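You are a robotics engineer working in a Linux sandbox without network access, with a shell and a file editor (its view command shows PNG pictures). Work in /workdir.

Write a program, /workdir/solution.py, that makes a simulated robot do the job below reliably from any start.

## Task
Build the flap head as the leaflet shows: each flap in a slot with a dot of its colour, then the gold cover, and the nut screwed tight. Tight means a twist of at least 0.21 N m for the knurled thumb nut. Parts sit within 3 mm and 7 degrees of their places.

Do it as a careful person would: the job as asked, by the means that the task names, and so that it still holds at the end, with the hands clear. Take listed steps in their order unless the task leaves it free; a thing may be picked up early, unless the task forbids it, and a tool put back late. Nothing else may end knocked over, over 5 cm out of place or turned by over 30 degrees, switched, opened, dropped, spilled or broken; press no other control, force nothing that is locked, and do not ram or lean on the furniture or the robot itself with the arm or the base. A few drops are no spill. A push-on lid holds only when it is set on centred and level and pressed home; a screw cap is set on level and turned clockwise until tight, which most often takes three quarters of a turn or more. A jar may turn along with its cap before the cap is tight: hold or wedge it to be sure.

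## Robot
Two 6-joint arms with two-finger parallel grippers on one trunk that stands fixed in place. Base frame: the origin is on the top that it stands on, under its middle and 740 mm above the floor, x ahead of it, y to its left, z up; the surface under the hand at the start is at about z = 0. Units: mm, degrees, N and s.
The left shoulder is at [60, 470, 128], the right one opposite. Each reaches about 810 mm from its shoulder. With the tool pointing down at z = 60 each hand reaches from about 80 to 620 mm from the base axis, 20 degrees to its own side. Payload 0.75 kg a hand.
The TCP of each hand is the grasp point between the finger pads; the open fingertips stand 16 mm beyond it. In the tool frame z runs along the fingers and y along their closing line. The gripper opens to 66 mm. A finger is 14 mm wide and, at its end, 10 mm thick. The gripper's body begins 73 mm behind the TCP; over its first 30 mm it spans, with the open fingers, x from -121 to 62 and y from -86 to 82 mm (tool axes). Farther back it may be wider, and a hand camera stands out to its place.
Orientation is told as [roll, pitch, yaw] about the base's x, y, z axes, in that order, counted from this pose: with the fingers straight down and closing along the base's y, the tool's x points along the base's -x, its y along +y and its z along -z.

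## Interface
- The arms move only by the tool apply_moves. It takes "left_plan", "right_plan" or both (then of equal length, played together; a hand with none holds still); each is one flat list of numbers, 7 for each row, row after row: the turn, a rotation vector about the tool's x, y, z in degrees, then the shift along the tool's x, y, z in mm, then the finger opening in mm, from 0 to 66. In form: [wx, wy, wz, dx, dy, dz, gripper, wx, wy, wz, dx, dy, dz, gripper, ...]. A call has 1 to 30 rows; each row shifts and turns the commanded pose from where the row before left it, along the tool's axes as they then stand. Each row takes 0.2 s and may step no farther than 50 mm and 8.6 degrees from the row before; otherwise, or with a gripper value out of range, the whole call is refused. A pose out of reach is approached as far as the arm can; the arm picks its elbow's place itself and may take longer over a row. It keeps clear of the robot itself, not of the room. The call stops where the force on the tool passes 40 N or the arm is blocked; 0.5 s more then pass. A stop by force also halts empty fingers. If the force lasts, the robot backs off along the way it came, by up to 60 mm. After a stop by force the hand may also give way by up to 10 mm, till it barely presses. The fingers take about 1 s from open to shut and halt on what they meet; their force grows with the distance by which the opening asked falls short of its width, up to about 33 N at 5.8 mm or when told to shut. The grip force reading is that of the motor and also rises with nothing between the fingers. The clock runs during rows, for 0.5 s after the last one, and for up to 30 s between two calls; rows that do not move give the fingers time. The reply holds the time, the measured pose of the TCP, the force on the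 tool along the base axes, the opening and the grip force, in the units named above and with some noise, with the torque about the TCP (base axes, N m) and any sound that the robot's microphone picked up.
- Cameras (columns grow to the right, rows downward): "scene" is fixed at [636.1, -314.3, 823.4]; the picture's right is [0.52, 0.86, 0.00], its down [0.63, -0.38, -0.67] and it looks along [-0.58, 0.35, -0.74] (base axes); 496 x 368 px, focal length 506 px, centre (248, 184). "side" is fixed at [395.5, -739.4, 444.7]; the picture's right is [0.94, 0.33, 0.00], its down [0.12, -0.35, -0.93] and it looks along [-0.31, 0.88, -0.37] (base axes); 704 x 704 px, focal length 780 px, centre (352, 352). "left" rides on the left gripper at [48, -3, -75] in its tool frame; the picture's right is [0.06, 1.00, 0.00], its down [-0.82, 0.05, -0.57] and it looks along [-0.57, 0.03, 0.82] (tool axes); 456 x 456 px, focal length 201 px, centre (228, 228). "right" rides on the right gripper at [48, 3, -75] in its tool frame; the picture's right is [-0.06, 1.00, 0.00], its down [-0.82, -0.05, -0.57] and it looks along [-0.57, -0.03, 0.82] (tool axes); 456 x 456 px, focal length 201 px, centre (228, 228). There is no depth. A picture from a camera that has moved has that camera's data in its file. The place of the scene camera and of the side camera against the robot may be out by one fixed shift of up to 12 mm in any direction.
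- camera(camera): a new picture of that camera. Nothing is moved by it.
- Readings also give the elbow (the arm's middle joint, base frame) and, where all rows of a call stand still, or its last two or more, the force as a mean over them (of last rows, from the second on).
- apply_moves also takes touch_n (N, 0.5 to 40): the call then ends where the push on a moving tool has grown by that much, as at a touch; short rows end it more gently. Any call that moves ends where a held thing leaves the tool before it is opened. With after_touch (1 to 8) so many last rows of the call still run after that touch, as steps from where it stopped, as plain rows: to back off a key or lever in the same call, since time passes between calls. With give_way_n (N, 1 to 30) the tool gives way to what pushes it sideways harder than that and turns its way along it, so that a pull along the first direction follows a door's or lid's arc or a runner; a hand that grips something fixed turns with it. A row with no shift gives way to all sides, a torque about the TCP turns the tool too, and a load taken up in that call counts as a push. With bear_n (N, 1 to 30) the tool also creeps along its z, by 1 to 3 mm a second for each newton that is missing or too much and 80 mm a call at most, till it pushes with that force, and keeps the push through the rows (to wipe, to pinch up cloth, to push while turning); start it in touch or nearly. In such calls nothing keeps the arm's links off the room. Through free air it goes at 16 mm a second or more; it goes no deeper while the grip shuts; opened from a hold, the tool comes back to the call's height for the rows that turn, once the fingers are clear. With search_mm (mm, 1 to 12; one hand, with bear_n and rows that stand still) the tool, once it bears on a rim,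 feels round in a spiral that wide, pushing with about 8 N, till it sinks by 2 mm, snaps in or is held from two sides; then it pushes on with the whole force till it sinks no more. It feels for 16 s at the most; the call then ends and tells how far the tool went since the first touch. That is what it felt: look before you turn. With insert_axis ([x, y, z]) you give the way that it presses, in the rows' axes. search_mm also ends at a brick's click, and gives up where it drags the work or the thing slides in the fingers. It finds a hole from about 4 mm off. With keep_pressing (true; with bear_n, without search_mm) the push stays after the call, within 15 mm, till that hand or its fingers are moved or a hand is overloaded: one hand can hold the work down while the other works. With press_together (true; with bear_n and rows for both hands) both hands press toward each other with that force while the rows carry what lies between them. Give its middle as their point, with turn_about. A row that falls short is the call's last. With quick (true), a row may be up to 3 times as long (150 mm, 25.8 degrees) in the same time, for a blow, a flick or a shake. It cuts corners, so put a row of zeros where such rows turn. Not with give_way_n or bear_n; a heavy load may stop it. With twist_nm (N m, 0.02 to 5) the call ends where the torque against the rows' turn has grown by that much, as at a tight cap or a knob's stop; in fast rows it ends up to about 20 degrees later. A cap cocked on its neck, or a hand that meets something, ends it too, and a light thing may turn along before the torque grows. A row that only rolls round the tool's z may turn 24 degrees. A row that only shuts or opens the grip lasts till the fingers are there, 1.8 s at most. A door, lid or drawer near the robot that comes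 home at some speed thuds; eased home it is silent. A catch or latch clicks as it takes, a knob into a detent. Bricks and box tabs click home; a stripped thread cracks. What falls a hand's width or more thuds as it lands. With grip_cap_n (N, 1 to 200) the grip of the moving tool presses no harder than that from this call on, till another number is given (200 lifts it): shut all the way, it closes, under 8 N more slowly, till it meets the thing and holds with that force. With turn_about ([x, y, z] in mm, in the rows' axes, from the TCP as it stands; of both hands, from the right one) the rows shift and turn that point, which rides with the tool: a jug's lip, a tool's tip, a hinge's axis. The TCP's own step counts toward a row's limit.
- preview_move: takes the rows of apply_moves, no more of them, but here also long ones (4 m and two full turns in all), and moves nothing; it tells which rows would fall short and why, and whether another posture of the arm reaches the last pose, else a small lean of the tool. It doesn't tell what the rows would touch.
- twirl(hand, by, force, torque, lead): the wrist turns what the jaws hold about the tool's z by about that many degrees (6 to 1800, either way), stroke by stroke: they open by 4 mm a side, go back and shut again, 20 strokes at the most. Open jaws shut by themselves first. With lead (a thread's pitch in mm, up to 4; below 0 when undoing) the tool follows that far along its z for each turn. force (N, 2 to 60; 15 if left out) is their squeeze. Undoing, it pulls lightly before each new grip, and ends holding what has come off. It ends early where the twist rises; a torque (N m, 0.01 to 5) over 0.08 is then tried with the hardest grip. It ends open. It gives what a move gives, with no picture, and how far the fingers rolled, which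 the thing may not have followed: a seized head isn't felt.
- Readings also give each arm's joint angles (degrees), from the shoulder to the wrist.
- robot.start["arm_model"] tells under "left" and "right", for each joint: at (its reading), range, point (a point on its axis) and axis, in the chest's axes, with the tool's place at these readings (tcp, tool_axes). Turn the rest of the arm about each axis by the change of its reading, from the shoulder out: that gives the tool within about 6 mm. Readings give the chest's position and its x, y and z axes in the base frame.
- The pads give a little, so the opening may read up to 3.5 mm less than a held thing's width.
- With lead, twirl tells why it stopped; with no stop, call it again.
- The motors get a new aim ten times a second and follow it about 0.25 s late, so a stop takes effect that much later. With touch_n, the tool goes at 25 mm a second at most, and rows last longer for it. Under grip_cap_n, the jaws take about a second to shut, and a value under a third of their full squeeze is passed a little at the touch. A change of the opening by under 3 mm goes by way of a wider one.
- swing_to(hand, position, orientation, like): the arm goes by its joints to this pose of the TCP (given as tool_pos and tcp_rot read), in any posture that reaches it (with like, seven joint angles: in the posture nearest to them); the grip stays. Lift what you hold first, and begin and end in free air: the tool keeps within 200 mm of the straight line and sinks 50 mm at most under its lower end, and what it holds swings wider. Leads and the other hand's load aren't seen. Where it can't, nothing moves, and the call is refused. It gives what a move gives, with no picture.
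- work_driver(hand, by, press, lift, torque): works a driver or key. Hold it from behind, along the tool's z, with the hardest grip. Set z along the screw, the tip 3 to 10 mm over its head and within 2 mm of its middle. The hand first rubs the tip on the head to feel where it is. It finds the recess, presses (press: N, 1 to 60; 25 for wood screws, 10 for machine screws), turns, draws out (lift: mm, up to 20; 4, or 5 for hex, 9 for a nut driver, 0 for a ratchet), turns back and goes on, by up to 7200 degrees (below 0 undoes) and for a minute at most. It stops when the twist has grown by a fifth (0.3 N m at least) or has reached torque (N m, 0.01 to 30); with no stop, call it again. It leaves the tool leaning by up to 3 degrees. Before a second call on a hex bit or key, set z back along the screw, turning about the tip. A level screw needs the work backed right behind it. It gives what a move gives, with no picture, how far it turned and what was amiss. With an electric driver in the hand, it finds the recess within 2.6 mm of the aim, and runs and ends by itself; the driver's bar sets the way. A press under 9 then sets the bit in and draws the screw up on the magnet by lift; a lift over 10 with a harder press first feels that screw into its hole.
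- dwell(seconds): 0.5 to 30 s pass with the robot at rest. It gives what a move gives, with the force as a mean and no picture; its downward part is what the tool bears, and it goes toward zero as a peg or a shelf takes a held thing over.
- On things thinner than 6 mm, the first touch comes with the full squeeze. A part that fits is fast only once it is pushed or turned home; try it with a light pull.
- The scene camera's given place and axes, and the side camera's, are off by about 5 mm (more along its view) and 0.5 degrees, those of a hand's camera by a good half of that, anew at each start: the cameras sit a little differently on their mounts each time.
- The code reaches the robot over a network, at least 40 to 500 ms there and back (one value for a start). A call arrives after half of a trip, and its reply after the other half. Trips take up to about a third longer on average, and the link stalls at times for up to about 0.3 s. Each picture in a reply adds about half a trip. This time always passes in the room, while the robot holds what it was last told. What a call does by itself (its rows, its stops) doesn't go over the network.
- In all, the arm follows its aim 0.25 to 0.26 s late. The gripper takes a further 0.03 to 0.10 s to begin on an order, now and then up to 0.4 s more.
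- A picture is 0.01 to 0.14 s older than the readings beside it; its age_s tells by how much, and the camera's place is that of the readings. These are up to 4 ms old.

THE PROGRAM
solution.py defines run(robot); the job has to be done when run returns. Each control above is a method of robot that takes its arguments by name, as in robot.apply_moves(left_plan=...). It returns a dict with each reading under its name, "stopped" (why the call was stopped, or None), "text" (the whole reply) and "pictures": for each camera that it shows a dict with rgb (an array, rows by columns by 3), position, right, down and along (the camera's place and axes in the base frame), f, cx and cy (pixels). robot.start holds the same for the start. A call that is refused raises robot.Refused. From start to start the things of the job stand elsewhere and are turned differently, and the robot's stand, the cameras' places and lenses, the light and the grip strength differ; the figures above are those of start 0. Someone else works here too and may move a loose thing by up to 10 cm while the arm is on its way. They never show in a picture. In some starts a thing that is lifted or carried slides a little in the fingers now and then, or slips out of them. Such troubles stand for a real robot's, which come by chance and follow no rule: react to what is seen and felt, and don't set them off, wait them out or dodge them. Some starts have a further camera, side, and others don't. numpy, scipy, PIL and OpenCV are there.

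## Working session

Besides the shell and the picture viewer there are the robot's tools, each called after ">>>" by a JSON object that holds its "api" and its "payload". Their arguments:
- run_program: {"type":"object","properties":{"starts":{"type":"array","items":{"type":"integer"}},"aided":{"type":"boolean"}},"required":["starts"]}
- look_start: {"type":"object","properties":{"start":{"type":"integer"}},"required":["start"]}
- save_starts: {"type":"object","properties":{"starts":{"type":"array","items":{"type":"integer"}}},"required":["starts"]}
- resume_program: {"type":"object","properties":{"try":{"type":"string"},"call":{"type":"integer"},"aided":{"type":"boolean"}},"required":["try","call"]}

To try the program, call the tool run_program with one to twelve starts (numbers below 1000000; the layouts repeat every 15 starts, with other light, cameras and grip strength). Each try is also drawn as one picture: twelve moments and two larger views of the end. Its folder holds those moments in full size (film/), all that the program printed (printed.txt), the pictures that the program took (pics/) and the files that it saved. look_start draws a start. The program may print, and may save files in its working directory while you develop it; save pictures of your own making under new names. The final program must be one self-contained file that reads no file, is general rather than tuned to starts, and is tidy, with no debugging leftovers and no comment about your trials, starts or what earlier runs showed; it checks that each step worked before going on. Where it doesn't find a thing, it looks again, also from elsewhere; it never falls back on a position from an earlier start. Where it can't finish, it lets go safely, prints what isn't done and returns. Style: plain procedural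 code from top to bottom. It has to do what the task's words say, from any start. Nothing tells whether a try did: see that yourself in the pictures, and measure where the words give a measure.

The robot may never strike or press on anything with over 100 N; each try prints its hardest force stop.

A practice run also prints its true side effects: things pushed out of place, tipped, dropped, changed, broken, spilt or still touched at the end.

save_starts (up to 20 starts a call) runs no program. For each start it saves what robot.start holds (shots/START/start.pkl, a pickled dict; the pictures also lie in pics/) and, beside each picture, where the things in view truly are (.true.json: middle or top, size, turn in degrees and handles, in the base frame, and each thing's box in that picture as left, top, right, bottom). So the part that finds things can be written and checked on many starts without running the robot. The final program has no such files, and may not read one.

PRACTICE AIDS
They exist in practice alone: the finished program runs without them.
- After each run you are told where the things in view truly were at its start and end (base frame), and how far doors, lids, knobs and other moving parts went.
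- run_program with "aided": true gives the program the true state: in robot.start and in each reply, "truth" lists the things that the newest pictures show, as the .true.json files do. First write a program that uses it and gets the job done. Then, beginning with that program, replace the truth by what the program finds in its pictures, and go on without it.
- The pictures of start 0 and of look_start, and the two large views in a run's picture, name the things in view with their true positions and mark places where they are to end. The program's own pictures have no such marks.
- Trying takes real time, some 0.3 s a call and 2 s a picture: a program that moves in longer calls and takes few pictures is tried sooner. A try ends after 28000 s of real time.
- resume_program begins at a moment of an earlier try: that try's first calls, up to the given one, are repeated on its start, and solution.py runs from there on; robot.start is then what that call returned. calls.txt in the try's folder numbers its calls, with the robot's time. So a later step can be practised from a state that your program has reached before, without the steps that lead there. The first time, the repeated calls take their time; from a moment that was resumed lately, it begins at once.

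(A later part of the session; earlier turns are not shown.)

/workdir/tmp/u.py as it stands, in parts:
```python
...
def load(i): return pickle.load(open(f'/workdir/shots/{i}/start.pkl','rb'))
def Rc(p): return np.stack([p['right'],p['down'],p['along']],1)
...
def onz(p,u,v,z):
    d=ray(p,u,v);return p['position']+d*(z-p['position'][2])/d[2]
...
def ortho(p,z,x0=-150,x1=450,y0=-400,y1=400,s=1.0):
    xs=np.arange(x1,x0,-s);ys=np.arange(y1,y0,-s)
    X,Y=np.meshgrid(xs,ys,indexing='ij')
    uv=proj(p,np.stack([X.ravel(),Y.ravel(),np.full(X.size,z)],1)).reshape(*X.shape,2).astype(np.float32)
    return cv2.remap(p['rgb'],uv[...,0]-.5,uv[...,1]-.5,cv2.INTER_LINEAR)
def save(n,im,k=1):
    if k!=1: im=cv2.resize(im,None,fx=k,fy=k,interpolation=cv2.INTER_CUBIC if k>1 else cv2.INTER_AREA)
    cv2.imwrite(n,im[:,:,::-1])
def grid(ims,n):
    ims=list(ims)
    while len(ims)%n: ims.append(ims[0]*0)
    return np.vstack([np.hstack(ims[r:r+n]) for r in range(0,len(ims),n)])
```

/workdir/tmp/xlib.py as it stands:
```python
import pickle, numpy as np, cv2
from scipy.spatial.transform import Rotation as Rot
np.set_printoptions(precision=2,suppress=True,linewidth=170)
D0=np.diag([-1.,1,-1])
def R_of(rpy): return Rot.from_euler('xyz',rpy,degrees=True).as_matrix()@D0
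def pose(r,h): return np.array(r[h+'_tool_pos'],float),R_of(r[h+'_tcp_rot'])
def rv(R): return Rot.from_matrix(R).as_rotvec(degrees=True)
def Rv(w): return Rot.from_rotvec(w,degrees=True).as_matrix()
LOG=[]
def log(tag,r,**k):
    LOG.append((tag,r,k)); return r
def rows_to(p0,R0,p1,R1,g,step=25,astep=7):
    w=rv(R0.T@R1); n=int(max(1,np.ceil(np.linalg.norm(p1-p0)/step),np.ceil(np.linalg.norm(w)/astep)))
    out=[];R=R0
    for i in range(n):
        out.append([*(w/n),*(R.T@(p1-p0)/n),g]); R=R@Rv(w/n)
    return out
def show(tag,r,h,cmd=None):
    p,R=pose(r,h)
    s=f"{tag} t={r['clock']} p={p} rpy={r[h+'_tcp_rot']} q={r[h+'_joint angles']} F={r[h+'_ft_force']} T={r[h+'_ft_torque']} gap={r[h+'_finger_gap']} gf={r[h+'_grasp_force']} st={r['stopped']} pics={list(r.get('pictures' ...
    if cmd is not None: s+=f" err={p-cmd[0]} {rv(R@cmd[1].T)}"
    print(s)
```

```bash
cd /workdir && grep -E '^(x|y|z) t=' runs/003_start0/printed.txt | sed -E 's/ rpy=.* F=/ F=/; s/ T=.* err=/ err=/'
```

```text
x t=11.6 p=[153.6  68.2  98.1] F=[0.0, -7.7, -0.2] err=[ 2.6 -1.8 -1.9] [-0.6 -0.5 -0.2]
x t=12.4 p=[153.8  67.8  96.8] F=[-2.5, -13.7, -1.9] err=[ 1.8 -2.2 -3.2] [-0.7 -0.4 -0.2]
x t=13.2 p=[153.8  67.9  96.8] F=[-2.6, -9.4, -0.1] err=[ 0.8 -2.1 -3.2] [-0.7 -0.4 -0.2]
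x t=14.0 p=[153.8  67.6  96.6] F=[-3.3, -15.6, -2.6] err=[-0.2 -2.4 -3.4] [-0.8 -0.4 -0.2]
x t=14.8 p=[153.9  67.9  96.3] F=[-3.3, -16.7, -3.2] err=[-1.1 -2.1 -3.7] [-0.8 -0.4 -0.2]
x t=15.6 p=[153.9  68.   96.3] F=[-3.8, -13.6, -2.3] err=[-2.1 -2.  -3.7] [-0.8 -0.4 -0.2]
x t=16.4 p=[154.1  68.3  95.8] F=[-0.9, -6.2, 0.0] err=[-0.9 -1.7 -4.2] [-0.9 -0.4 -0.2]
x t=17.1 p=[154.1  68.3  95.8] F=[-2.4, -11.1, -1.3] err=[ 0.1 -1.7 -4.2] [-0.8 -0.4 -0.2]
x t=17.9 p=[154.2  68.5  95.8] F=[-1.1, -2.6, -0.2] err=[ 1.2 -1.5 -4.2] [-0.8 -0.4 -0.2]
x t=18.7 p=[154.2  68.8  95.7] F=[1.1, 1.8, 1.5] err=[ 2.2 -1.2 -4.3] [-0.7 -0.5 -0.2]
x t=19.5 p=[154.2  68.8  95.6] F=[0.9, 1.3, 1.5] err=[ 3.2 -1.2 -4.4] [-0.7 -0.5 -0.2]
x t=20.3 p=[154.1  68.9  95.7] F=[2.3, 5.8, 2.5] err=[ 4.1 -1.1 -4.3] [-0.7 -0.5 -0.2]
y t=21.1 p=[154.1  68.4  94.9] F=[2.0, 9.0, 1.7] err=[ 4.1 -0.6 -5.1] [-0.8 -0.4 -0.2]
y t=21.8 p=[153.7  66.9  90.8] F=[3.4, 12.6, 2.2] err=[ 3.7 -1.1 -9.2] [-1.2 -0.4 -0.2]
y t=22.8 p=[153.5  65.4  87.7] F=[1.9, 12.3, 0.1] err=[  3.5  -1.6 -12.3] [-1.6 -0.3 -0.2]
y t=23.6 p=[153.3  64.8  86.4] F=[2.8, 17.2, 0.6] err=[  3.3  -1.2 -13.6] [-1.7 -0.3 -0.2]
y t=24.4 p=[153.1  64.   85.5] F=[3.5, 18.8, 0.9] err=[  3.1  -1.  -14.5] [-1.8 -0.3 -0.2]
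y t=25.2 p=[152.9  63.2  85.1] F=[4.3, 17.8, 0.8] err=[  2.9  -0.8 -14.9] [-1.8 -0.3 -0.2]
y t=25.9 p=[152.8  63.1  85.2] F=[3.4, 18.7, 1.1] err=[  2.8  -1.9 -14.8] [-1.8 -0.3 -0.2]
y t=26.7 p=[152.8  63.   85.4] F=[0.6, 1.8, -1.9] err=[  2.8  -3.  -14.6] [-1.8 -0.3 -0.2]
y t=27.5 p=[152.8  63.2  87.2] F=[-0.3, -7.2, -4.2] err=[  2.8  -3.8 -12.8] [-1.8 -0.3 -0.2]
y t=28.3 p=[152.9  64.3  90.1] F=[-0.4, -10.2, -3.5] err=[ 2.9 -3.7 -9.9] [-1.5 -0.3 -0.2]
y t=29.1 p=[153.2  65.9  93.9] F=[-1.6, -14.6, -3.2] err=[ 3.2 -3.1 -6.1] [-1.1 -0.4 -0.2]
y t=29.8 p=[153.3  66.7  95.5] F=[-2.4, -16.0, -1.9] err=[ 3.3 -3.3 -4.5] [-0.9 -0.4 -0.2]
z t=30.6 p=[153.   66.6  96.4] F=[-2.4, -14.6, -2.2] err=[ 3.  -3.4 -4.6] [-1.  -0.4 -0.2]
z t=31.4 p=[152.9  66.5  96.4] F=[-1.9, -13.9, -3.0] err=[ 2.9 -3.5 -5.6] [-1.  -0.4 -0.2]
z t=32.2 p=[152.9  66.3  96.9] F=[-2.2, -13.9, -3.0] err=[ 2.9 -3.7 -6.1] [-1.1 -0.4 -0.2]
z t=33.0 p=[153.1  67.   98.8] F=[-1.3, -11.8, -1.3] err=[ 3.1 -3.  -5.2] [-0.9 -0.4 -0.2]
z t=33.8 p=[153.1  66.6  99. ] F=[-2.6, -15.2, -2.7] err=[ 3.1 -3.4 -6. ] [-1.  -0.4 -0.2]
z t=34.5 p=[153.1  66.6  99.6] F=[-2.0, -13.8, -3.1] err=[ 3.1 -3.4 -6.4] [-1.1 -0.4 -0.2]
z t=35.3 p=[153.1  66.7  99.6] F=[-2.4, -13.9, -2.4] err=[ 3.1 -3.3 -5.4] [-1.1 -0.4 -0.2]
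z t=36.1 p=[153.1  67.1  99.7] F=[-0.7, -6.6, 0.0] err=[ 3.1 -2.9 -4.3] [-1.  -0.4 -0.2]
z t=36.9 p=[153.2  67.4  99.6] F=[-0.8, -8.0, -0.8] err=[ 3.2 -2.6 -3.4] [-0.9 -0.5 -0.2]
z t=37.7 p=[153.2  67.8  99.5] F=[-1.0, -9.1, 0.9] err=[ 3.2 -2.2 -2.5] [-0.8 -0.5 -0.2]
z t=38.5 p=[153.   68.1  99. ] F=[-1.0, -9.6, -0.2] err=[ 3.  -1.9 -2. ] [-0.8 -0.5 -0.2]
z t=39.2 p=[153.1  69.4  98.8] F=[1.3, 0.3, 2.1] err=[ 3.1 -0.6 -1.2] [-0.4 -0.5 -0.2]
```

```bash
cd /workdir/tmp && python3 -c "
from u import *
import glob
fs=sorted(glob.glob('../runs/003_start0/pics/*_right.png'))[1:]
ims=[cv2.imread(f)[:,:,::-1] for f in fs]
save('z.png',grid(ims,4))
"
```

```text
(no output)
```

View /workdir/tmp/z.png

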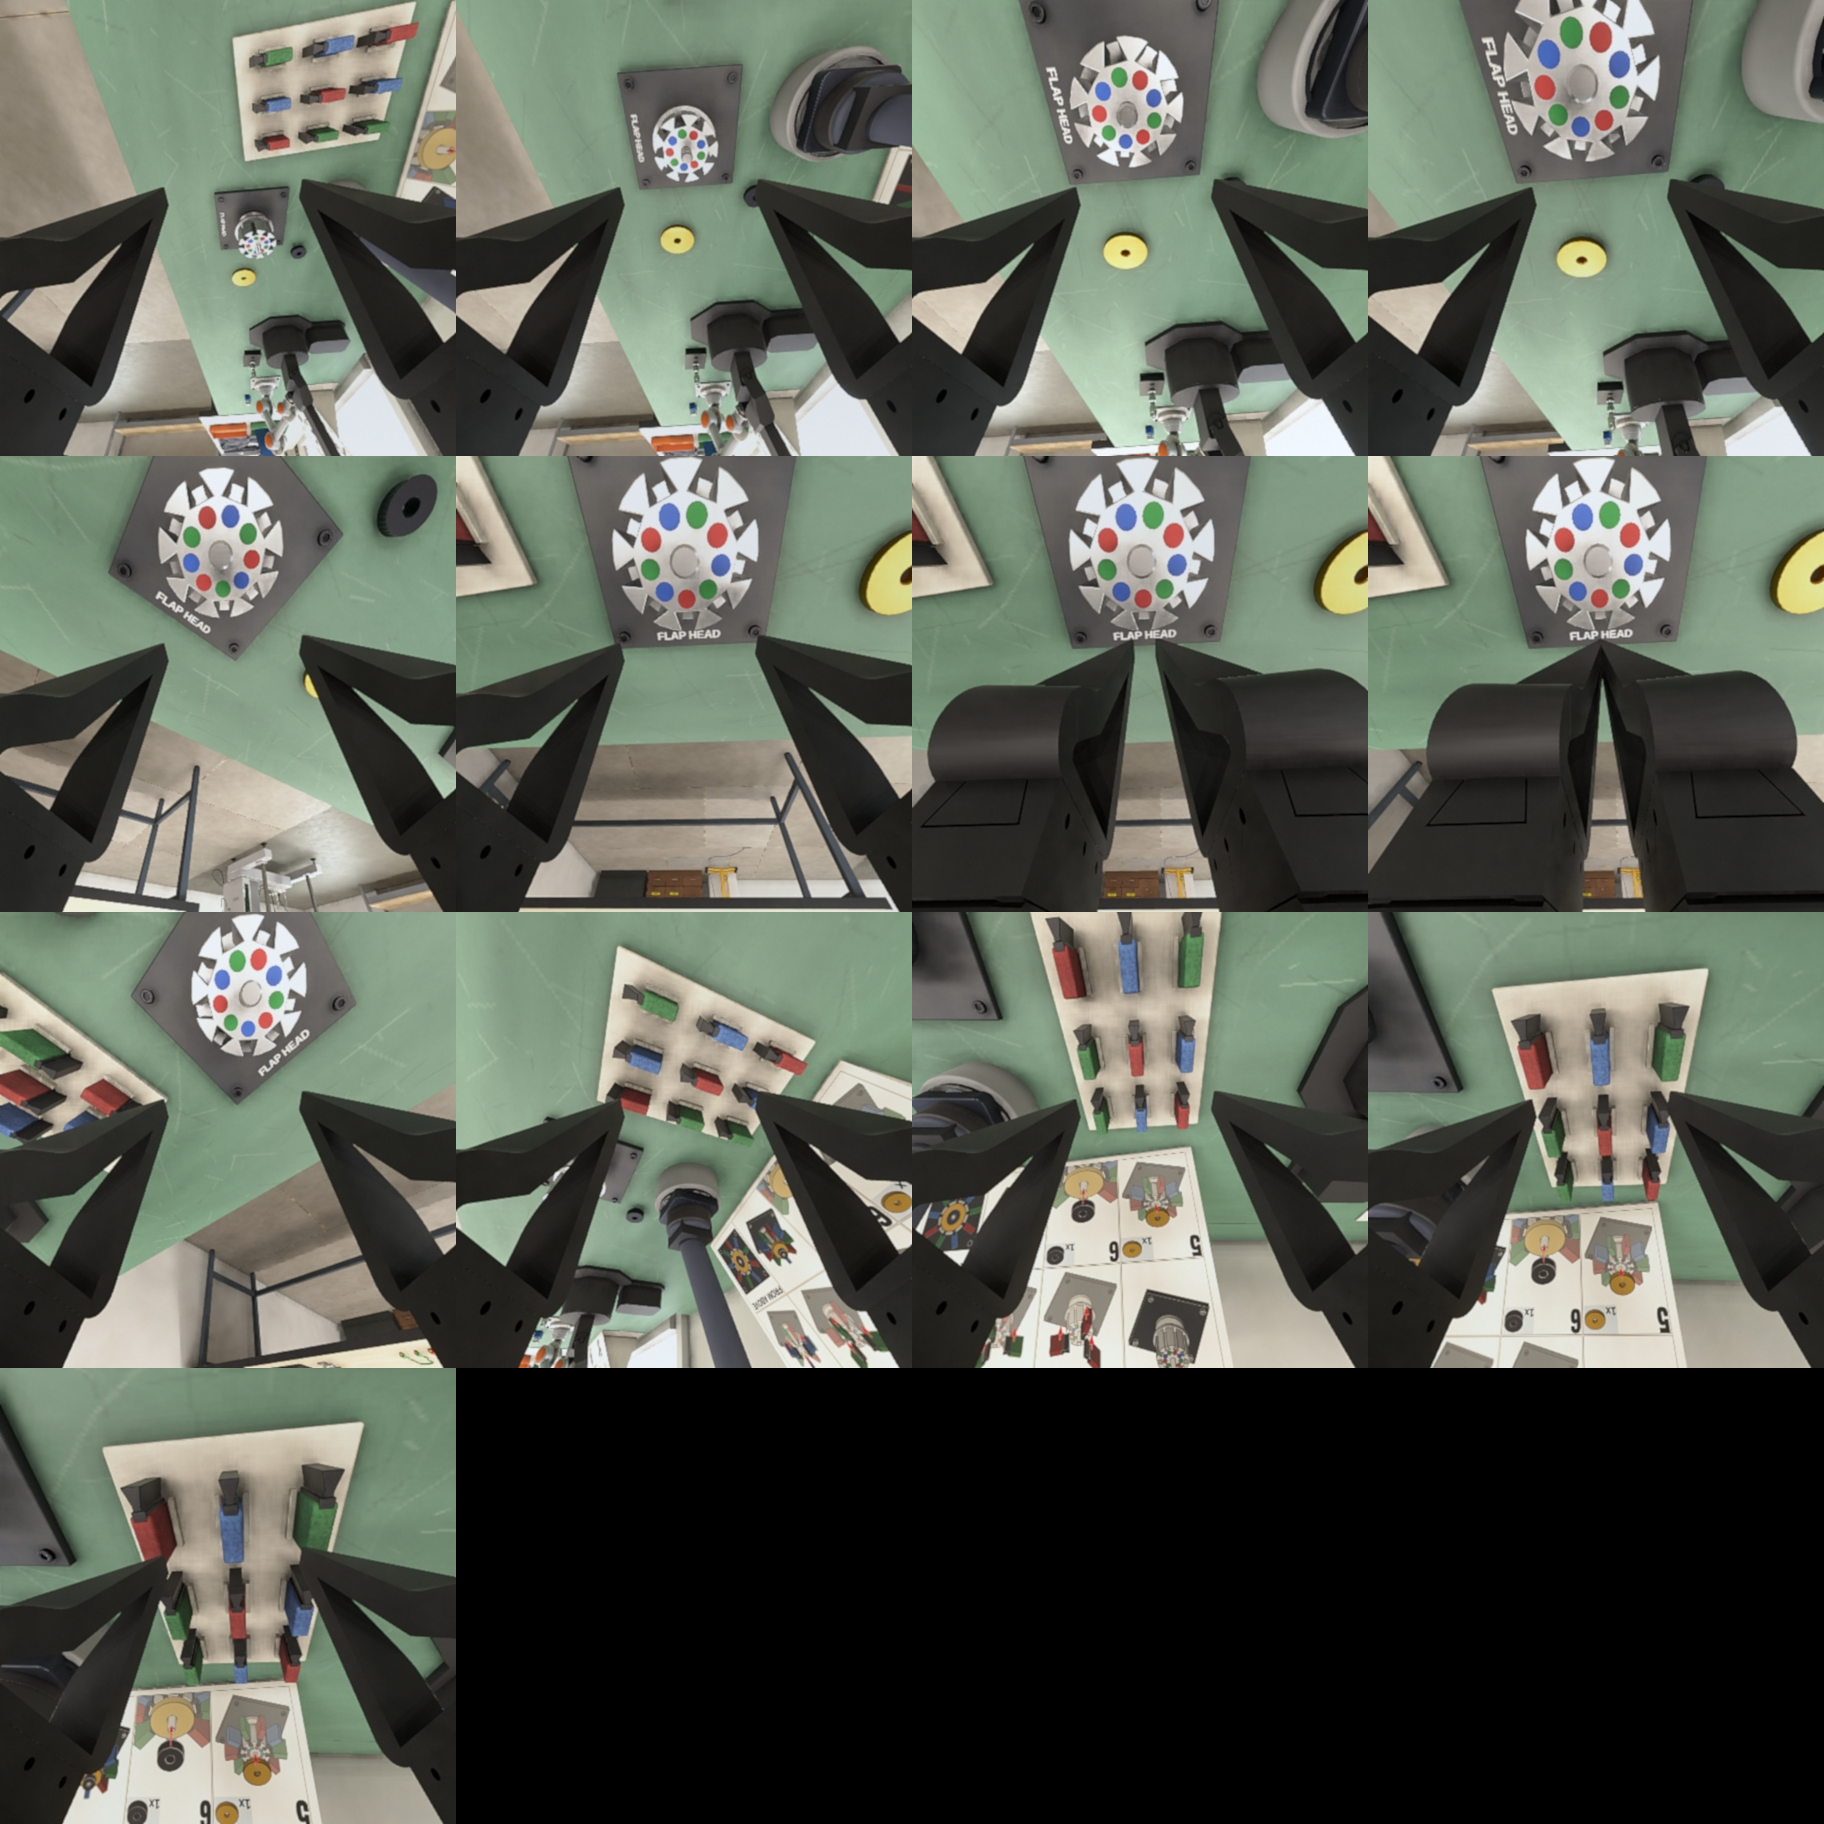

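```bash
cd /workdir/tmp && python3 -c "
from u import *
a=cv2.imread('../runs/003_start0/pics/066_right.png')[:,:,::-1][0:210,130:330]
b=cv2.imread('../runs/003_start0/pics/085_right.png' if 0 else sorted(__import__('glob').glob('../runs/003_start0/pics/*_right.png'))[-1])[:,:,::-1][80:220,110:360]
a=cv2.resize(a,None,fx=4,fy=4,interpolation=cv2.INTER_CUBIC)
b=cv2.resize((255*(b/255)**.7).astype(np.uint8),None,fx=4,fy=4,interpolation=cv2.INTER_CUBIC)
b=np.vstack([b,np.zeros((a.shape[0]-b.shape[0],b.shape[1],3),np.uint8)])
save('z.png',np.hstack([a,b]))
"
```

```text
(no output)
```

View /workdir/tmp/z.png

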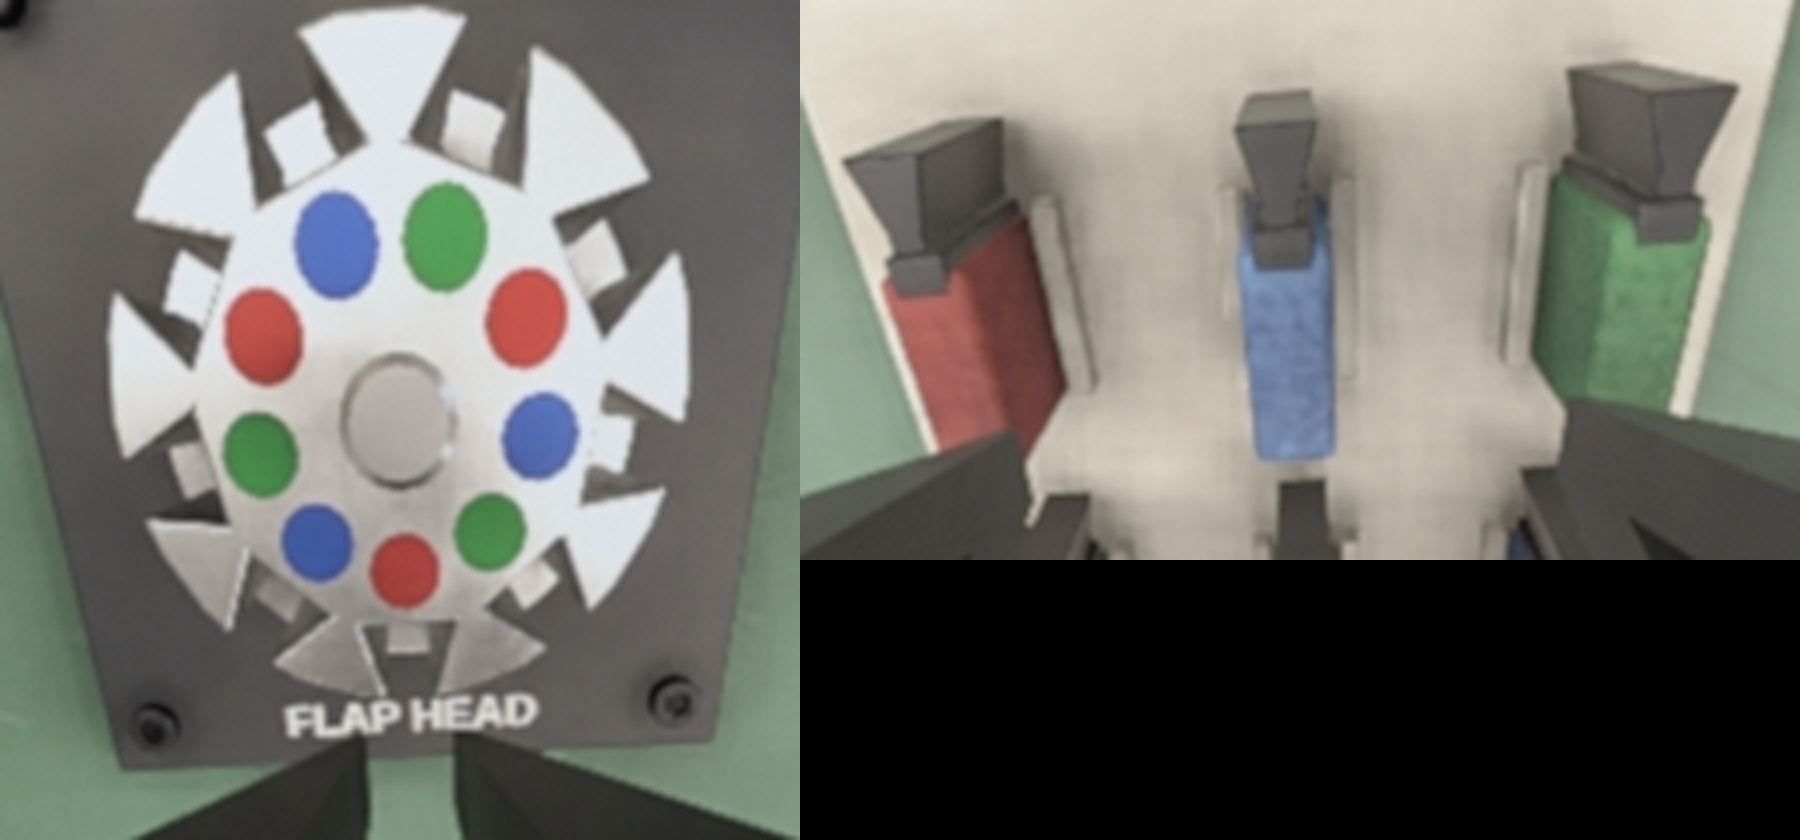

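```bash
cd /workdir/tmp && cat > g1.py <<'E'
from u import *
from scipy.optimize import least_squares
L=pickle.load(open('../runs/003_start0/log.pkl','rb'))
pics=[r['pictures']['right'] for t,r,k in L if t=='cam' and 'right' in r['pictures']]
def dots(p):
    im=p['rgb'].astype(np.float32);r,g,b=im[...,0],im[...,1],im[...,2]
    out=[]
    for ci,sc in enumerate([r-(g+b)/2,g-(r+b)/2,b-(r+g)/2]):
        n,lab,st,ce=cv2.connectedComponentsWithStats((sc>45).astype(np.uint8))
        for j in range(1,n):
            x,y,w,h,a=st[j]
            if 25<a<900 and a>.68*w*h and a<.9*w*h and y+h<200 and 120<x<330:
                m=cv2.dilate((lab==j).astype(np.uint8),np.ones((5,5),np.uint8))>0
                pk=np.median(sc[lab==j]);wgt=np.clip(sc/pk*2-.5,0,1)*m
                Y,X=np.mgrid[:456,:456];out.append((ci,(wgt*X).sum()/wgt.sum()+.5,(wgt*Y).sum()/wgt.sum()+.5,wgt.sum()))
    return np.array(out)
res=[]
for i in range(1,9):
    p=pics[i];d=dots(p)
    W=np.array([onz(p,u,v,73) for u,v in d[:,1:3]]);c=W.mean(0)
    a=np.degrees(np.arctan2(*(W-c)[:,1::-1].T));o=np.argsort(a)
    print(i,len(d),c,np.linalg.norm(W-c,axis=1).mean(),a[o].round(),d[o,0])
    if len(d)==9:
        k=np.round(a/40)
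        M=np.stack([np.cos(np.radians(k*40)),np.sin(np.radians(k*40)),0*k],1)*17
        K=np.array([[p['f'],0,228],[0,p['f'],228],[0,0,1]])
        ok,rvec,t=cv2.solvePnP(M,d[:,1:3].copy(),K,None,flags=cv2.SOLVEPNP_IPPE)
        rvec,t=cv2.solvePnPRefineLM(M,d[:,1:3].copy(),K,None,rvec,t)
        R=cv2.Rodrigues(rvec)[0];e=cv2.projectPoints(M,rvec,t,K,None)[0][:,0]-d[:,1:3]
        print('   rms',np.sqrt((e**2).mean()),'rot',Rot.from_matrix(Rc(p)@R).as_rotvec(degrees=True),'pos',p['position']+Rc(p)@t.ravel(),'cam in hub',-R.T@t.ravel())
        q=dict(p,position=-R.T@t.ravel(),right=R[0],down=R[1],along=R[2]);res.append(q)
pickle.dump(res,open('hubviews.pkl','wb'))
ims=[ortho(q,0,-40,40,-40,40,.1) for q in (res[1],res[3])]
for im in ims:
    for k in range(-40,41,10):
        for j in range(-40,41,10): cv2.drawMarker(im,(400+k*10,400+j*10),(255,255,0),cv2.MARKER_CROSS,8)
save('z.png',np.hstack(ims))
E
python3 g1.py
```

```text
1 8 [160.16  17.06  73.  ] 15.164097690405406 [-163. -117.  -74.  -33.    5.   76.  113.  154.] [2. 0. 1. 2. 0. 2. 0. 1.]
2 9 [157.94  19.49  73.  ] 15.621554453308981 [-160. -120.  -80.  -40.    0.   40.   80.  120.  160.] [2. 0. 1. 2. 0. 1. 2. 0. 1.]
   rms 0.04885738290005532 rot [-0.37 -1.25  0.07] pos [158.67  20.26  61.65] cam in hub [ -6.26 -10.25 139.45]
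3 9 [156.61  19.69  73.  ] 15.771726907708885 [-160. -120.  -80.  -40.    0.   40.   81.  120.  160.] [2. 0. 1. 2. 0. 1. 2. 0. 1.]
   rms 0.0746604749530412 rot [-0.91 -1.58  0.16] pos [157.05  19.56  65.06] cam in hub [ -3.56   0.33 108.8 ]
4 9 [157.18  21.42  73.  ] 15.423278116101427 [-160. -120.  -80.  -40.    0.   40.   80.  120.  160.] [2. 0. 1. 2. 0. 1. 2. 0. 1.]
   rms 0.0489032249349787 rot [-1.29 -1.82  0.08] pos [157.8   21.13  60.85] cam in hub [ -2.88   0.44 130.05]
5 9 [157.76  22.87  73.  ] 15.293876845749061 [-160. -120.  -79.  -39.    1.   40.   81.  121.  160.] [2. 0. 1. 2. 0. 1. 2. 0. 1.]
   rms 0.09762300138464677 rot [-1.64 -2.62  0.51] pos [158.43  22.57  61.88] cam in hub [ -2.08   0.24 109.98]
6 9 [157.59  22.75  73.  ] 15.319641428735897 [-160. -120.  -79.  -39.    1.   40.   81.  121.  160.] [2. 0. 1. 2. 0. 1. 2. 0. 1.]
   rms 0.09642972552065585 rot [-2.26 -2.22  0.53] pos [158.23  22.55  61.98] cam in hub [ -2.63  -1.78 110.82]
7 9 [157.6   22.72  73.  ] 15.332456014148015 [-160. -120.  -79.  -39.    1.   40.   81.  121.  160.] [2. 0. 1. 2. 0. 1. 2. 0. 1.]
   rms 0.09512523847380726 rot [-1.71 -2.43  0.53] pos [158.23  22.52  62.02] cam in hub [ -2.1   -0.9  111.08]
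8 9 [161.35  22.31  73.  ] 15.233124376449483 [-160. -120.  -79.  -39.    1.   41.   81.  121.  160.] [2. 0. 1. 2. 0. 1. 2. 0. 1.]
   rms 0.07454832688520402 rot [-2.3  -1.08  0.54] pos [162.12  22.99  57.93] cam in hub [ -4.95 -12.09 146.02]
```

View /workdir/tmp/z.png

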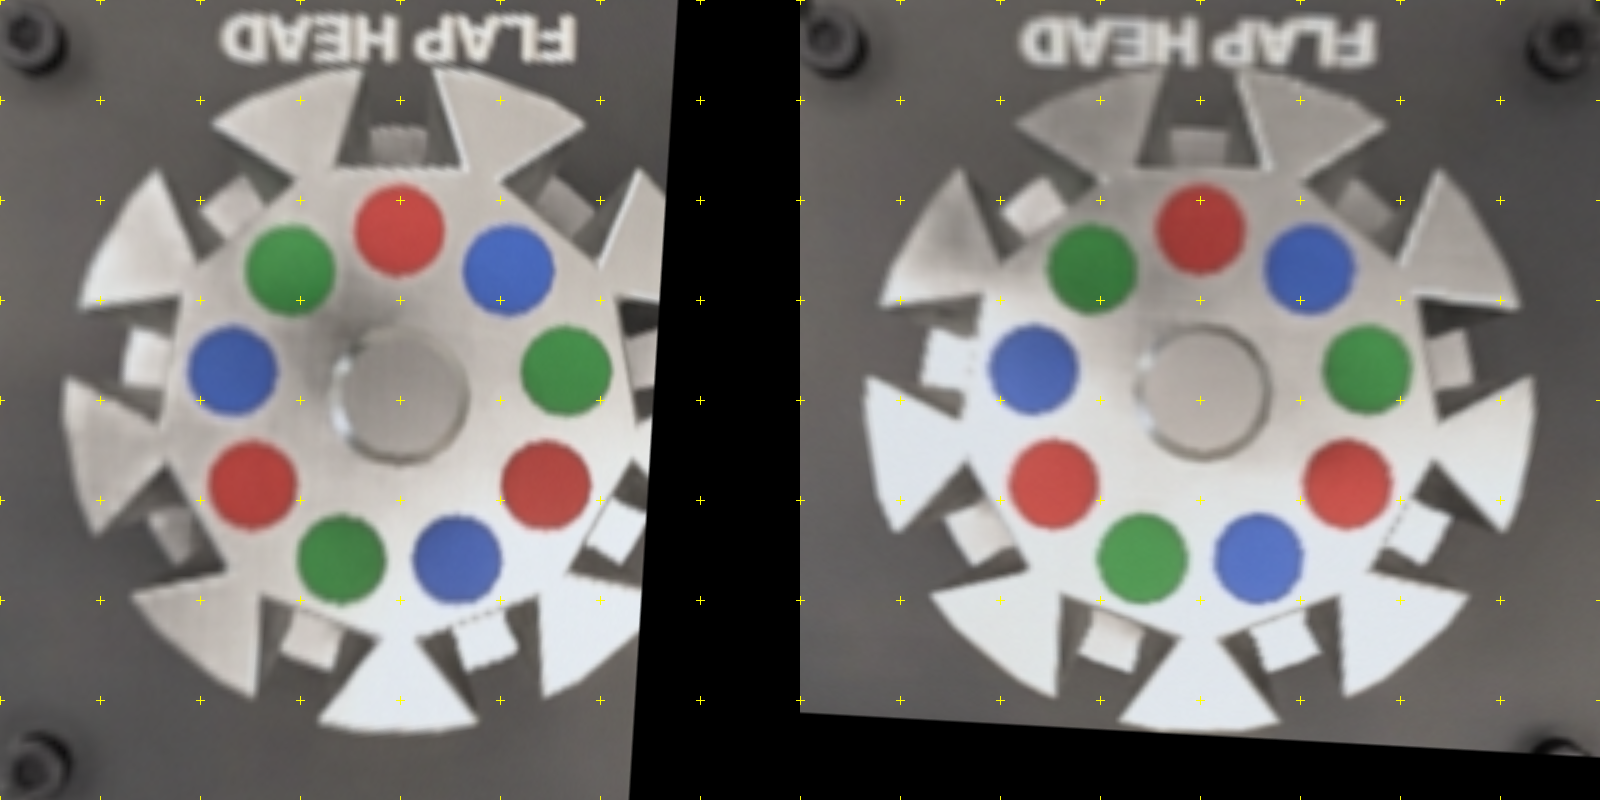

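```bash
cd /workdir/tmp && cat >> xlib.py <<'E'
def Rz(a):
    c,s=np.cos(np.radians(a)),np.sin(np.radians(a));return np.array([[c,-s,0],[s,c,0],[0,0,1.]])
def Ry(a):
    c,s=np.cos(np.radians(a)),np.sin(np.radians(a));return np.array([[c,0,s],[0,1.,0],[-s,0,c]])
def Rx(a):
    c,s=np.cos(np.radians(a)),np.sin(np.radians(a));return np.array([[1.,0,0],[0,c,-s],[0,s,c]])
SH={'right':np.array([60,-470,128.]),'left':np.array([60,470,128.])}
SG={'right':1,'left':-1}
UA=np.array([59.55,0,300.]);FA=300.;TL=199.8
def fk(h,q):
    q=np.asarray(q,float)
    A=Rz(q[0]);B=A@Ry(q[1]+q[2]);R=B@Rz(q[3])@Ry(q[4])@Rz(q[5])
    return SH[h]+A@Ry(q[1])@UA+B[:,2]*FA+R[:,2]*TL,R
def ik(h,p,R,near=None):
    w=p-R[:,2]*TL-SH[h];q1=np.degrees(np.arctan2(w[1],w[0]));r=np.hypot(w[0],w[1]);d=np.linalg.norm(w);L=np.linalg.norm(UA)
    c=(d*d-L*L-FA*FA)/(2*L*FA)
    if abs(c)>1: return None
    e=np.arccos(c);a=np.arctan2(r,w[2])-np.arctan2(FA*np.sin(e),L+FA*np.cos(e));o=np.arctan2(UA[0],UA[2])
    q2=np.degrees(a-o);q3=np.degrees(e+o)
    M=(Rz(q1)@Ry(q2+q3)).T@R
    return np.array([q1,q2,q3,np.degrees(np.arctan2(M[1,2],M[0,2])),np.degrees(np.arccos(M[2,2])),np.degrees(np.arctan2(M[2,1],-M[2,0]))])
def joints(r,h):
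    q=np.array(r[h+'_joint angles'])[[0,1,3,4,5,6]];q[[0,3,5]]*=SG[h];return q
E
cat > k1.py <<'E'
from xlib import *
L=pickle.load(open('../runs/003_start0/log.pkl','rb'))
for t,r,k in L:
    if t=='cam':continue
    h='right';q=joints(r,h);p,R=pose(r,h);pf,Rf=fk(h,q);qi=ik(h,p,R);qc=ik(h,*k['cmd'])
    print(t,(pf-p).round(1),'ik-q',(qi-q).round(2),'cmd-q',(qc-qi).round(2),'q',qi[:3])
E
python3 k1.py | awk 'NR%1==0' | cut -c1-170 | sed -E 's/ +/ /g' | awk '{print}' | sed -n '1,8p;12,14p;19,33p;44,70p'
```

```text
go [-0.1 0.1 -0.1] ik-q [ 0.01 -0.01 -0. -0.07 0.01 -0.02] cmd-q [ 0.06 0.18 -0.41 0.37 -0.38 -0.71] q [66.31 -2.01 88.4 ]
still [ 0.3 0. -0.6] ik-q [-0. -0.01 -0.1 0.07 0.12 0.07] cmd-q [ 0.08 0.08 -0.31 0.33 -0.29 -0.7 ] q [66.3 -1.91 88.3 ]
still [ 0.3 -0.1 -0.7] ik-q [ 0.03 -0.08 -0.04 0.02 -0. 0.11] cmd-q [ 0.04 0.15 -0.37 0.38 -0.17 -0.74] q [66.33 -1.98 88.36]
still [ 0.4 0.1 -0.2] ik-q [ 0.04 -0.06 0.02 0.02 0.02 0.01] cmd-q [ 0.03 0.13 -0.33 0.38 -0.19 -0.64] q [66.34 -1.96 88.32]
go [-0.6 -0.1 -0.2] ik-q [-0.08 -0. -0.03 0.04 -0.04 -0.04] cmd-q [ 0.14 0.22 -1.07 0.46 0.12 0.11] q [78.32 30.2 52.37]
go [-0.1 -0.2 -0.1] ik-q [ 0.03 -0.03 0.03 -0.08 -0.08 0.11] cmd-q [ 0.14 -0.08 -0.61 0.58 -0.33 -0.04] q [80.23 39.87 49.03]
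go [-0. -0.2 -0.4] ik-q [ 0. -0.03 -0.02 0.01 -0.04 0.11] cmd-q [ 0.24 -0.07 -0.09 0.59 -0.35 -0.07] q [80.3 42.87 48.78]
x [ 0.4 -0.4 -0.5] ik-q [ 0.05 0.01 -0.12 0.01 0.02 0.06] cmd-q [ 0.08 -0.15 -0.09 0.59 -0.27 -0.13] q [80.35 43.01 48.68]
x [ 0.1 -0.3 -0.5] ik-q [-0.01 -0.12 0.12 0.07 -0.17 0. ] cmd-q [-0.27 -0.11 -0.51 0.53 -0.1 -0.48] q [80.29 43.18 48.72]
x [ 0.2 -0. -0. ] ik-q [-0.01 -0.09 0.16 0.07 -0.15 0.1 ] cmd-q [-0.37 -0.09 -0.55 0.53 -0.08 -0.58] q [80.29 43.21 48.66]
x [ 0. -0. 0.1] ik-q [-0.02 0.02 -0.03 0.06 0.03 0.09] cmd-q [-0.26 -0.36 -0.16 0.54 -0.31 -0.47] q [80.28 43.42 48.37]
x [ 0.1 0.1 -0.4] ik-q [ 0.02 -0.02 -0.03 -0.01 0.06 0.13] cmd-q [ 0.22 -0.57 0.22 0.61 -0.25 0.01] q [80.32 43.38 48.47]
y [ 0.1 0.2 -0.1] ik-q [-0.02 -0.04 0.06 0.07 0.01 -0.01] cmd-q [ 0.24 -0.85 0.58 0.53 -0.45 0.03] q [80.28 43.36 48.66]
y [ 0.2 0.2 -0.2] ik-q [ 0.02 -0.04 0.05 0.01 0.01 0.04] cmd-q [ 0.19 -1.15 0.33 0.59 -0.3 -0.03] q [80.32 43.36 49.45]
y [ 0.1 -0.3 -0.7] ik-q [-0. -0.01 -0.1 0.04 0.05 0.02] cmd-q [ 0.19 -1.47 0.32 0.56 -0.38 -0.04] q [80.3 43.39 50. ]
y [0.2 0. 0.5] ik-q [ 0.02 0.03 0.06 0.02 -0.05 0.04] cmd-q [ 0.15 -1.7 0.49 0.58 -0.41 -0.07] q [80.32 43.33 50.36]
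y [ 0.3 0. -0.2] ik-q [ 0.03 0. -0.04 0.01 0.07 0.06] cmd-q [ 0.12 -1.87 0.61 0.59 -0.47 -0.1 ] q [80.33 43.2 50.76]
y [ 0.3 -0.2 0.5] ik-q [ 0.03 0.07 -0.04 0.01 -0. 0.07] cmd-q [ 0.1 -1.92 0.62 0.59 -0.43 -0.13] q [80.33 42.97 51.26]
y [ 0.4 -0.5 -0.2] ik-q [ 0.04 0.04 -0.1 0.01 -0.01 0.07] cmd-q [ 0.11 -1.6 0.06 0.59 -0.19 -0.12] q [80.34 42.94 51.3 ]
y [0.4 0. 0.2] ik-q [ 0.04 0. 0.02 0.01 -0. 0.07] cmd-q [ 0.13 -1.28 -0.48 0.59 0.03 -0.1 ] q [80.34 42.9 51.32]
y [ 0.4 -0.4 -0.1] ik-q [ 0.05 0.02 -0.06 0.01 -0.04 0.07] cmd-q [ 0.14 -1.01 -0.63 0.59 -0.09 -0.09] q [80.35 42.92 50.94]
y [ 0.5 -0.3 0.1] ik-q [ 0.04 -0.01 0.04 0.06 -0.1 0.06] cmd-q [ 0.17 -0.68 -0.66 0.54 -0.09 -0.05] q [80.34 42.89 50.44]
y [-0.5 -0.2 -0. ] ik-q [-0.05 -0.01 0.01 0.02 -0.08 0.06] cmd-q [ 0.17 -0.38 -0.48 0.58 -0.16 -0.04] q [80.35 42.89 49.71]
y [-0.4 0.1 -0.5] ik-q [-0.06 -0.1 0.08 0.06 -0.06 0.05] cmd-q [ 0.2 -0.1 -0.69 0.54 -0.04 -0.01] q [80.34 42.9 49.38]
z [-0.1 0.2 -0.4] ik-q [-0.03 -0.05 0.02 0.04 0.05 0.08] cmd-q [ 0.17 -0.15 -0.61 0.56 -0.16 -0.05] q [80.37 42.95 49.12]
z [-0. -0. -0.4] ik-q [-0.02 -0.08 0.08 0.04 -0.08 0.09] cmd-q [ 0.16 -0.12 -0.85 0.56 0.05 -0.06] q [80.38 42.92 49.18]
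go [ 0.2 -0.4 0.1] ik-q [ 0.04 0.01 0.01 -0.03 -0.1 0.09] cmd-q [ 0.1 -0.34 -0.22 0.63 -0.14 -0.05] q [80.44 43.41 42.71]
go [-0.4 0.2 -0.1] ik-q [-0.01 -0.06 0.1 -0.07 -0.07 0.07] cmd-q [-0.32 -1.64 0.19 0.47 -0.13 0.3 ] q [76.29 40.94 49.1 ]
go [ 0.2 0.2 -0.3] ik-q [ 0.03 -0.07 0.07 -0.04 -0. 0.02] cmd-q [-0.38 -1.95 0.94 0.64 -0.78 0.34] q [74.43 34.63 63.77]
go [-0.5 0.3 0.2] ik-q [-0.04 0.01 0.03 -0.05 0. 0.12] cmd-q [-0.3 -1.63 0.48 0.45 -0.39 0.24] q [74.36 34.31 64.23]
go [ 0.3 -0.1 0.1] ik-q [ 0.05 0.03 -0.03 -0.05 0.04 0.11] cmd-q [-0.3 -1.65 0.54 0.45 -0.42 0.24] q [74.35 34.33 64.17]
go [ 0.3 0.1 -0.1] ik-q [ 0.04 -0.02 0.02 -0.05 0.04 0.11] cmd-q [-0.29 -1.6 0.49 0.45 -0.42 0.25] q [74.34 34.28 64.22]
go [ 0. -0.3 -0.7] ik-q [ 0.03 -0.02 -0.11 -0.05 0.06 -0.01] cmd-q [-0.28 -1.6 0.51 0.45 -0.45 0.26] q [74.33 34.28 64.19]
go [ 0. 0.2 -0.4] ik-q [ 0.02 -0.07 0.04 -0.07 0.02 0.1 ] cmd-q [-0.34 -1.5 0.6 0.47 -0.28 0.19] q [74.22 24.33 74.54]
go [-0.1 -0. 0.3] ik-q [-0.03 0.01 0.05 0.02 -0.08 0.05] cmd-q [-0.4 -0.96 0.34 0.38 -0.15 -0.98] q [ 69.47 3.21 100.05]
go [ 0.4 -0. -0.1] ik-q [ 0.03 -0.01 -0.01 0.08 0.01 0.06] cmd-q [ 0.34 -0.69 0.18 0.52 0.02 -0.49] q [ 81.53 -12.01 116.79]
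go [-0.2 -0.2 -0.4] ik-q [-0.06 -0.02 -0.05 0.03 0.02 -0.04] cmd-q [ 0.31 0.44 -0.88 0.47 -0.01 -0.41] q [ 87.74 -11.02 115.75]
go [ 0.2 0. -0.2] ik-q [ 0.01 -0. -0.03 0.02 0.07 0.06] cmd-q [-0.37 0.35 0.2 0.58 -0.19 -0.52] q [ 78.61 -5. 120.57]
go [0.2 0.5 0.2] ik-q [0.01 0.02 0.03 0.02 0.09 0.11] cmd-q [-0.26 0.46 0.19 0.58 -0.19 -0.36] q [ 78.51 -2.18 123.73]
go [ 0.1 -0.3 -0.4] ik-q [-0.01 -0.03 -0.04 0.06 -0.04 -0.04] cmd-q [-0.14 -0.52 -0.81 0.54 0.23 -0.21] q [ 78.39 -9.53 107.36]
```

```bash
cd /workdir && cat tmp/xlib.py > solution.py; cat >> solution.py <<'E'
def run(robot):
    C={h:list(pose(robot.start,h)) for h in SH}
    def go(h,p,yaw,lean=0,g=66,look=True,**k):
        cmd=C[h]
        p=np.array(p,float);R=Rz(yaw)@Ry(-lean)@D0
        q0=ik(h,*cmd);q1=ik(h,p,R)
        n=int(max(1,np.ceil(np.abs(q1-q0).max()/5),np.ceil(np.linalg.norm(p-cmd[0])/20)))
        rows=[];a=cmd
        for i in range(1,n+1):
            b=(cmd[0]+(p-cmd[0])*i/n,fk(h,q0+(q1-q0)*i/n)[1]);rows+=rows_to(*a,*b,g,50,8.5);a=b
        rows.append([0]*6+[g])
        for i in range(0,len(rows),30):
            r=robot.apply_moves(**{h+'_plan':[float(x) for row in rows[i:i+30] for x in row]},**k)
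        cmd[:]=p,R
        print(h,p,yaw,lean,pose(r,h)[0]-p,r['stopped']); log('go',r,cmd=(p,R),h=h)
        if look: cam(h)
    def cam(c):
        r=robot.camera(camera=c); log('cam',r); return r
    h='right'
    go(h,[200,-150,250],90,look=False)
    go(h,[150,-20,220],90)
    go(h,[140,-40,160],90)
    go(h,[140,-90,130],90)
    go(h,[140,-100,90],90,-20)
    go(h,[230,-70,200],0)
    go(h,[200,-70,130],0)
    go(h,[230,-60,110],120,-20)
    go(h,[230,-60,150],150,0)
    go(h,[130,-100,170],185,0)
    go(h,[122,-172,110],185)
    go(h,[122,-172,75],185)
    go(h,[122,-172,75],185,30)
    go(h,[130,-172,75],150,20)
    go(h,[130,-172,85],95,20)
    go(h,[130,-200,85],95,0)
    go(h,[110,-172,85],30,0)
    go(h,[110,-172,85],5,20)
    go(h,[160,-50,150],40,0,look=False)
    for th in [0,40,80,120]:
        for lean in [0,25]:
            if th==80 and lean==0: continue
            go(h,[150+48*np.cos(np.radians(th)),20+48*np.sin(np.radians(th)),125],th,lean)
    go(h,[200,-30,160],40,0,look=False)
    go(h,[150,-28,125],-60,0)
    go(h,[250,-300,250],0,0,look=False)
    h='left'
    go(h,[200,280,200],-90,look=False)
    go(h,[170,160,150],-90)
    go(h,[174,181,90],-90)
    go(h,[174,181,45],-90)
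    go(h,[174,181,45],-90,30)
    go(h,[120,160,130],-60,look=False)
    go(h,[56,116,90],0)
    go(h,[56,106,55],0)
    go(h,[70,106,55],0,-20)
    go(h,[130,120,160],0,look=False)
    go(h,[150,-20,140],-90)
    go(h,[200,20,125],0)
    go(h,[250,300,250],0,0,look=False)
    pickle.dump(LOG,open('log.pkl','wb'))
E
```

```text
(no output)
```

>>> {"api": "run_program", "payload": {"starts": [0]}}

```text
start 0: the program ran to its end; ended at 121 s after 76 calls; force stops 0; side effects: none; picture: runs/004_start0/film.png
truly, at the start (base frame, mm): red abrasive flap middle [70.0, -176.0, 26.0], turned -175.0 degrees; green abrasive flap middle [137.0, -217.0, 26.0], turned -175.0 degrees; blue abrasive flap middle [6.0, -181.0, 26.0], turned -175.0 degrees; red abrasive flap middle [130.0, -125.0, 26.0], turned -175.0 degrees; green abrasive flap middle [66.0, -130.0, 26.0], turned -175.0 degrees; blue abrasive flap middle [73.0, -222.0, 26.0], turned -175.0 degrees; red abrasive flap middle [10.0, -227.0, 26.0], turned -175.0 degrees; green abrasive flap middle [2.0, -135.0, 26.0], turned -175.0 degrees; blue abrasive flap middle [134.0, -171.0, 26.0], turned -175.0 degrees; gold cover disc middle [174.0, 181.0, 5.0], turned 63.0 degrees; knurled thumb nut middle [56.0, 106.0, 8.0], turned 79.0 degrees; sample clevis pin middle [155.0, 630.0, 38.0], turned 110.0 degrees; black pin block middle [155.0, 630.0, 9.0], turned 86.0 degrees; cream flap holder middle [70.0, -176.0, 8.0], turned 95.0 degrees
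truly, at the end (base frame, mm): red abrasive flap middle [70.0, -176.0, 26.0], turned -175.0 degrees; green abrasive flap middle [137.0, -217.0, 26.0], turned -175.0 degrees; blue abrasive flap middle [6.0, -181.0, 26.0], turned -175.0 degrees; red abrasive flap middle [130.0, -125.0, 26.0], turned -175.0 degrees; green abrasive flap middle [66.0, -130.0, 26.0], turned -175.0 degrees; blue abrasive flap middle [73.0, -222.0, 26.0], turned -175.0 degrees; red abrasive flap middle [10.0, -227.0, 26.0], turned -175.0 degrees; green abrasive flap middle [2.0, -135.0, 26.0], turned -175.0 degrees; blue abrasive flap middle [134.0, -171.0, 26.0], turned -175.0 degrees; gold cover disc middle [174.0, 181.0, 5.0], turned 63.0 degrees; knurled thumb nut middle [79.0, 180.0, 8.0], turned 72.0 degrees; cream flap holder middle [70.0, -176.0, 8.0], turned 95.0 degrees; sample clevis pin middle [155.0, 630.0, 38.0], turned 110.0 degrees; black pin block middle [155.0, 630.0, 9.0], turned 86.0 degrees
right [ 200. -150.  250.] 90 0 [ 0.9 -3.5 -1.8] None
right [150. -20. 220.] 90 0 [ 1.4 -2.8 -3.7] None
right [140. -40. 160.] 90 0 [ 4.1 -0.4 -8.4] None
right [140. -90. 130.] 90 0 [-1.2  0.9 -6.2] None
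right [ 140. -100.   90.] 90 -20 [ 2.5 -3.8 -1.2] None
right [230. -70. 200.] 0 0 [ -1.8  -0.5 -11.6] None
right [200. -70. 130.] 0 0 [ 3.1 -0.9 -4.8] None
right [230. -60. 110.] 120 -20 [ 2.  -3.5 -2.1] None
right [230. -60. 150.] 150 0 [-1.5  1.5 -8.6] None
right [ 130. -100.  170.] 185 0 [ 2.5  0.8 -6.9] None
right [ 122. -172.  110.] 185 0 [ 0.2  0.3 -3.2] None
right [ 122. -172.   75.] 185 0 [0.2 1.3 1.8] None
right [ 122. -172.   75.] 185 30 [-0.6 -2.9 -1.7] None
right [ 130. -172.   75.] 150 20 [ 3.4 -0.6 -3.3] None
right [ 130. -172.   85.] 95 20 [ 3.  -1.5 -2. ] None
right [ 130. -200.   85.] 95 0 [ 2.5 -5.1 -2.1] None
right [ 110. -172.   85.] 30 0 [ 4.1 -4.9 -2.3] None
right [ 110. -172.   85.] 5 20 [ 3.5 -0.2 -1.6] None
right [160. -50. 150.] 40 0 [-0.8 -3.4 -3.3] None
right [198.  20. 125.] 0 0 [-1.7 -2.3 -3.2] None
right [198.  20. 125.] 0 25 [  3.6  -0.8 -12.1] None
right [186.77  50.85 125.  ] 40 0 [-1.57 -1.75 -3.5 ] None
right [186.77  50.85 125.  ] 40 25 [  4.13  -0.95 -13.2 ] None
right [158.34  67.27 125.  ] 80 25 [ -0.84   0.43 -13.9 ] None
right [126.    61.57 125.  ] 120 0 [ 4.6  -2.67 -4.1 ] None
right [126.    61.57 125.  ] 120 25 [ -1.4   -0.37 -13.9 ] None
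right [200. -30. 160.] 40 0 [ -2.3  -0.6 -12.4] None
right [150. -28. 125.] -60 0 [ 3.9  0.4 -7.5] None
right [ 250. -300.  250.] 0 0 [-0.8  0.7 -3.3] None
left [200. 280. 200.] -90 0 [1.7 1.5 1.8] None
left [170. 160. 150.] -90 0 [ 1.2  6.2 -3.1] None
left [174. 181.  90.] -90 0 [-0.1  1.2  0.9] None
left [174. 181.  45.] -90 0 [0.7 1.  1.7] None
left [174. 181.  45.] -90 30 [ 3.   3.2 -2.8] None
left [120. 160. 130.] -60 0 [ 2.6  4.8 -3.4] None
left [ 56. 116.  90.] 0 0 [ 4.4  6.6 -4.6] None
left [ 56. 106.  55.] 0 0 [ 4.3  3.2 -1.6] None
left [ 70. 106.  55.] 0 -20 [ 0.7  4.4 -4.1] None
left [130. 120. 160.] 0 0 [  2.    4.4 -11. ] None
left [150. -20. 140.] -90 0 [ 3.   4.3 -6.2] None
left [200.  20. 125.] 0 0 [ -0.5   1.  -13.7] None
left [250. 300. 250.] 0 0 [ 1.  -1.2 -2.3] None
```

```bash
cd /workdir/tmp && python3 -c "
from u import *
L=pickle.load(open('../runs/004_start0/log.pkl','rb'))
pics=[list(r['pictures'].values())[0] for t,r,k in L if t=='cam']
print(len(pics))
ims=[]
for i,p in enumerate(pics):
    im=cv2.resize(p['rgb'][:300],None,fx=.6,fy=.6,interpolation=cv2.INTER_AREA);cv2.putText(im,str(i),(3,170),0,.6,(255,255,0),2);ims.append(im)
save('z.png',grid(ims,6))
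"
```

```text
34
```

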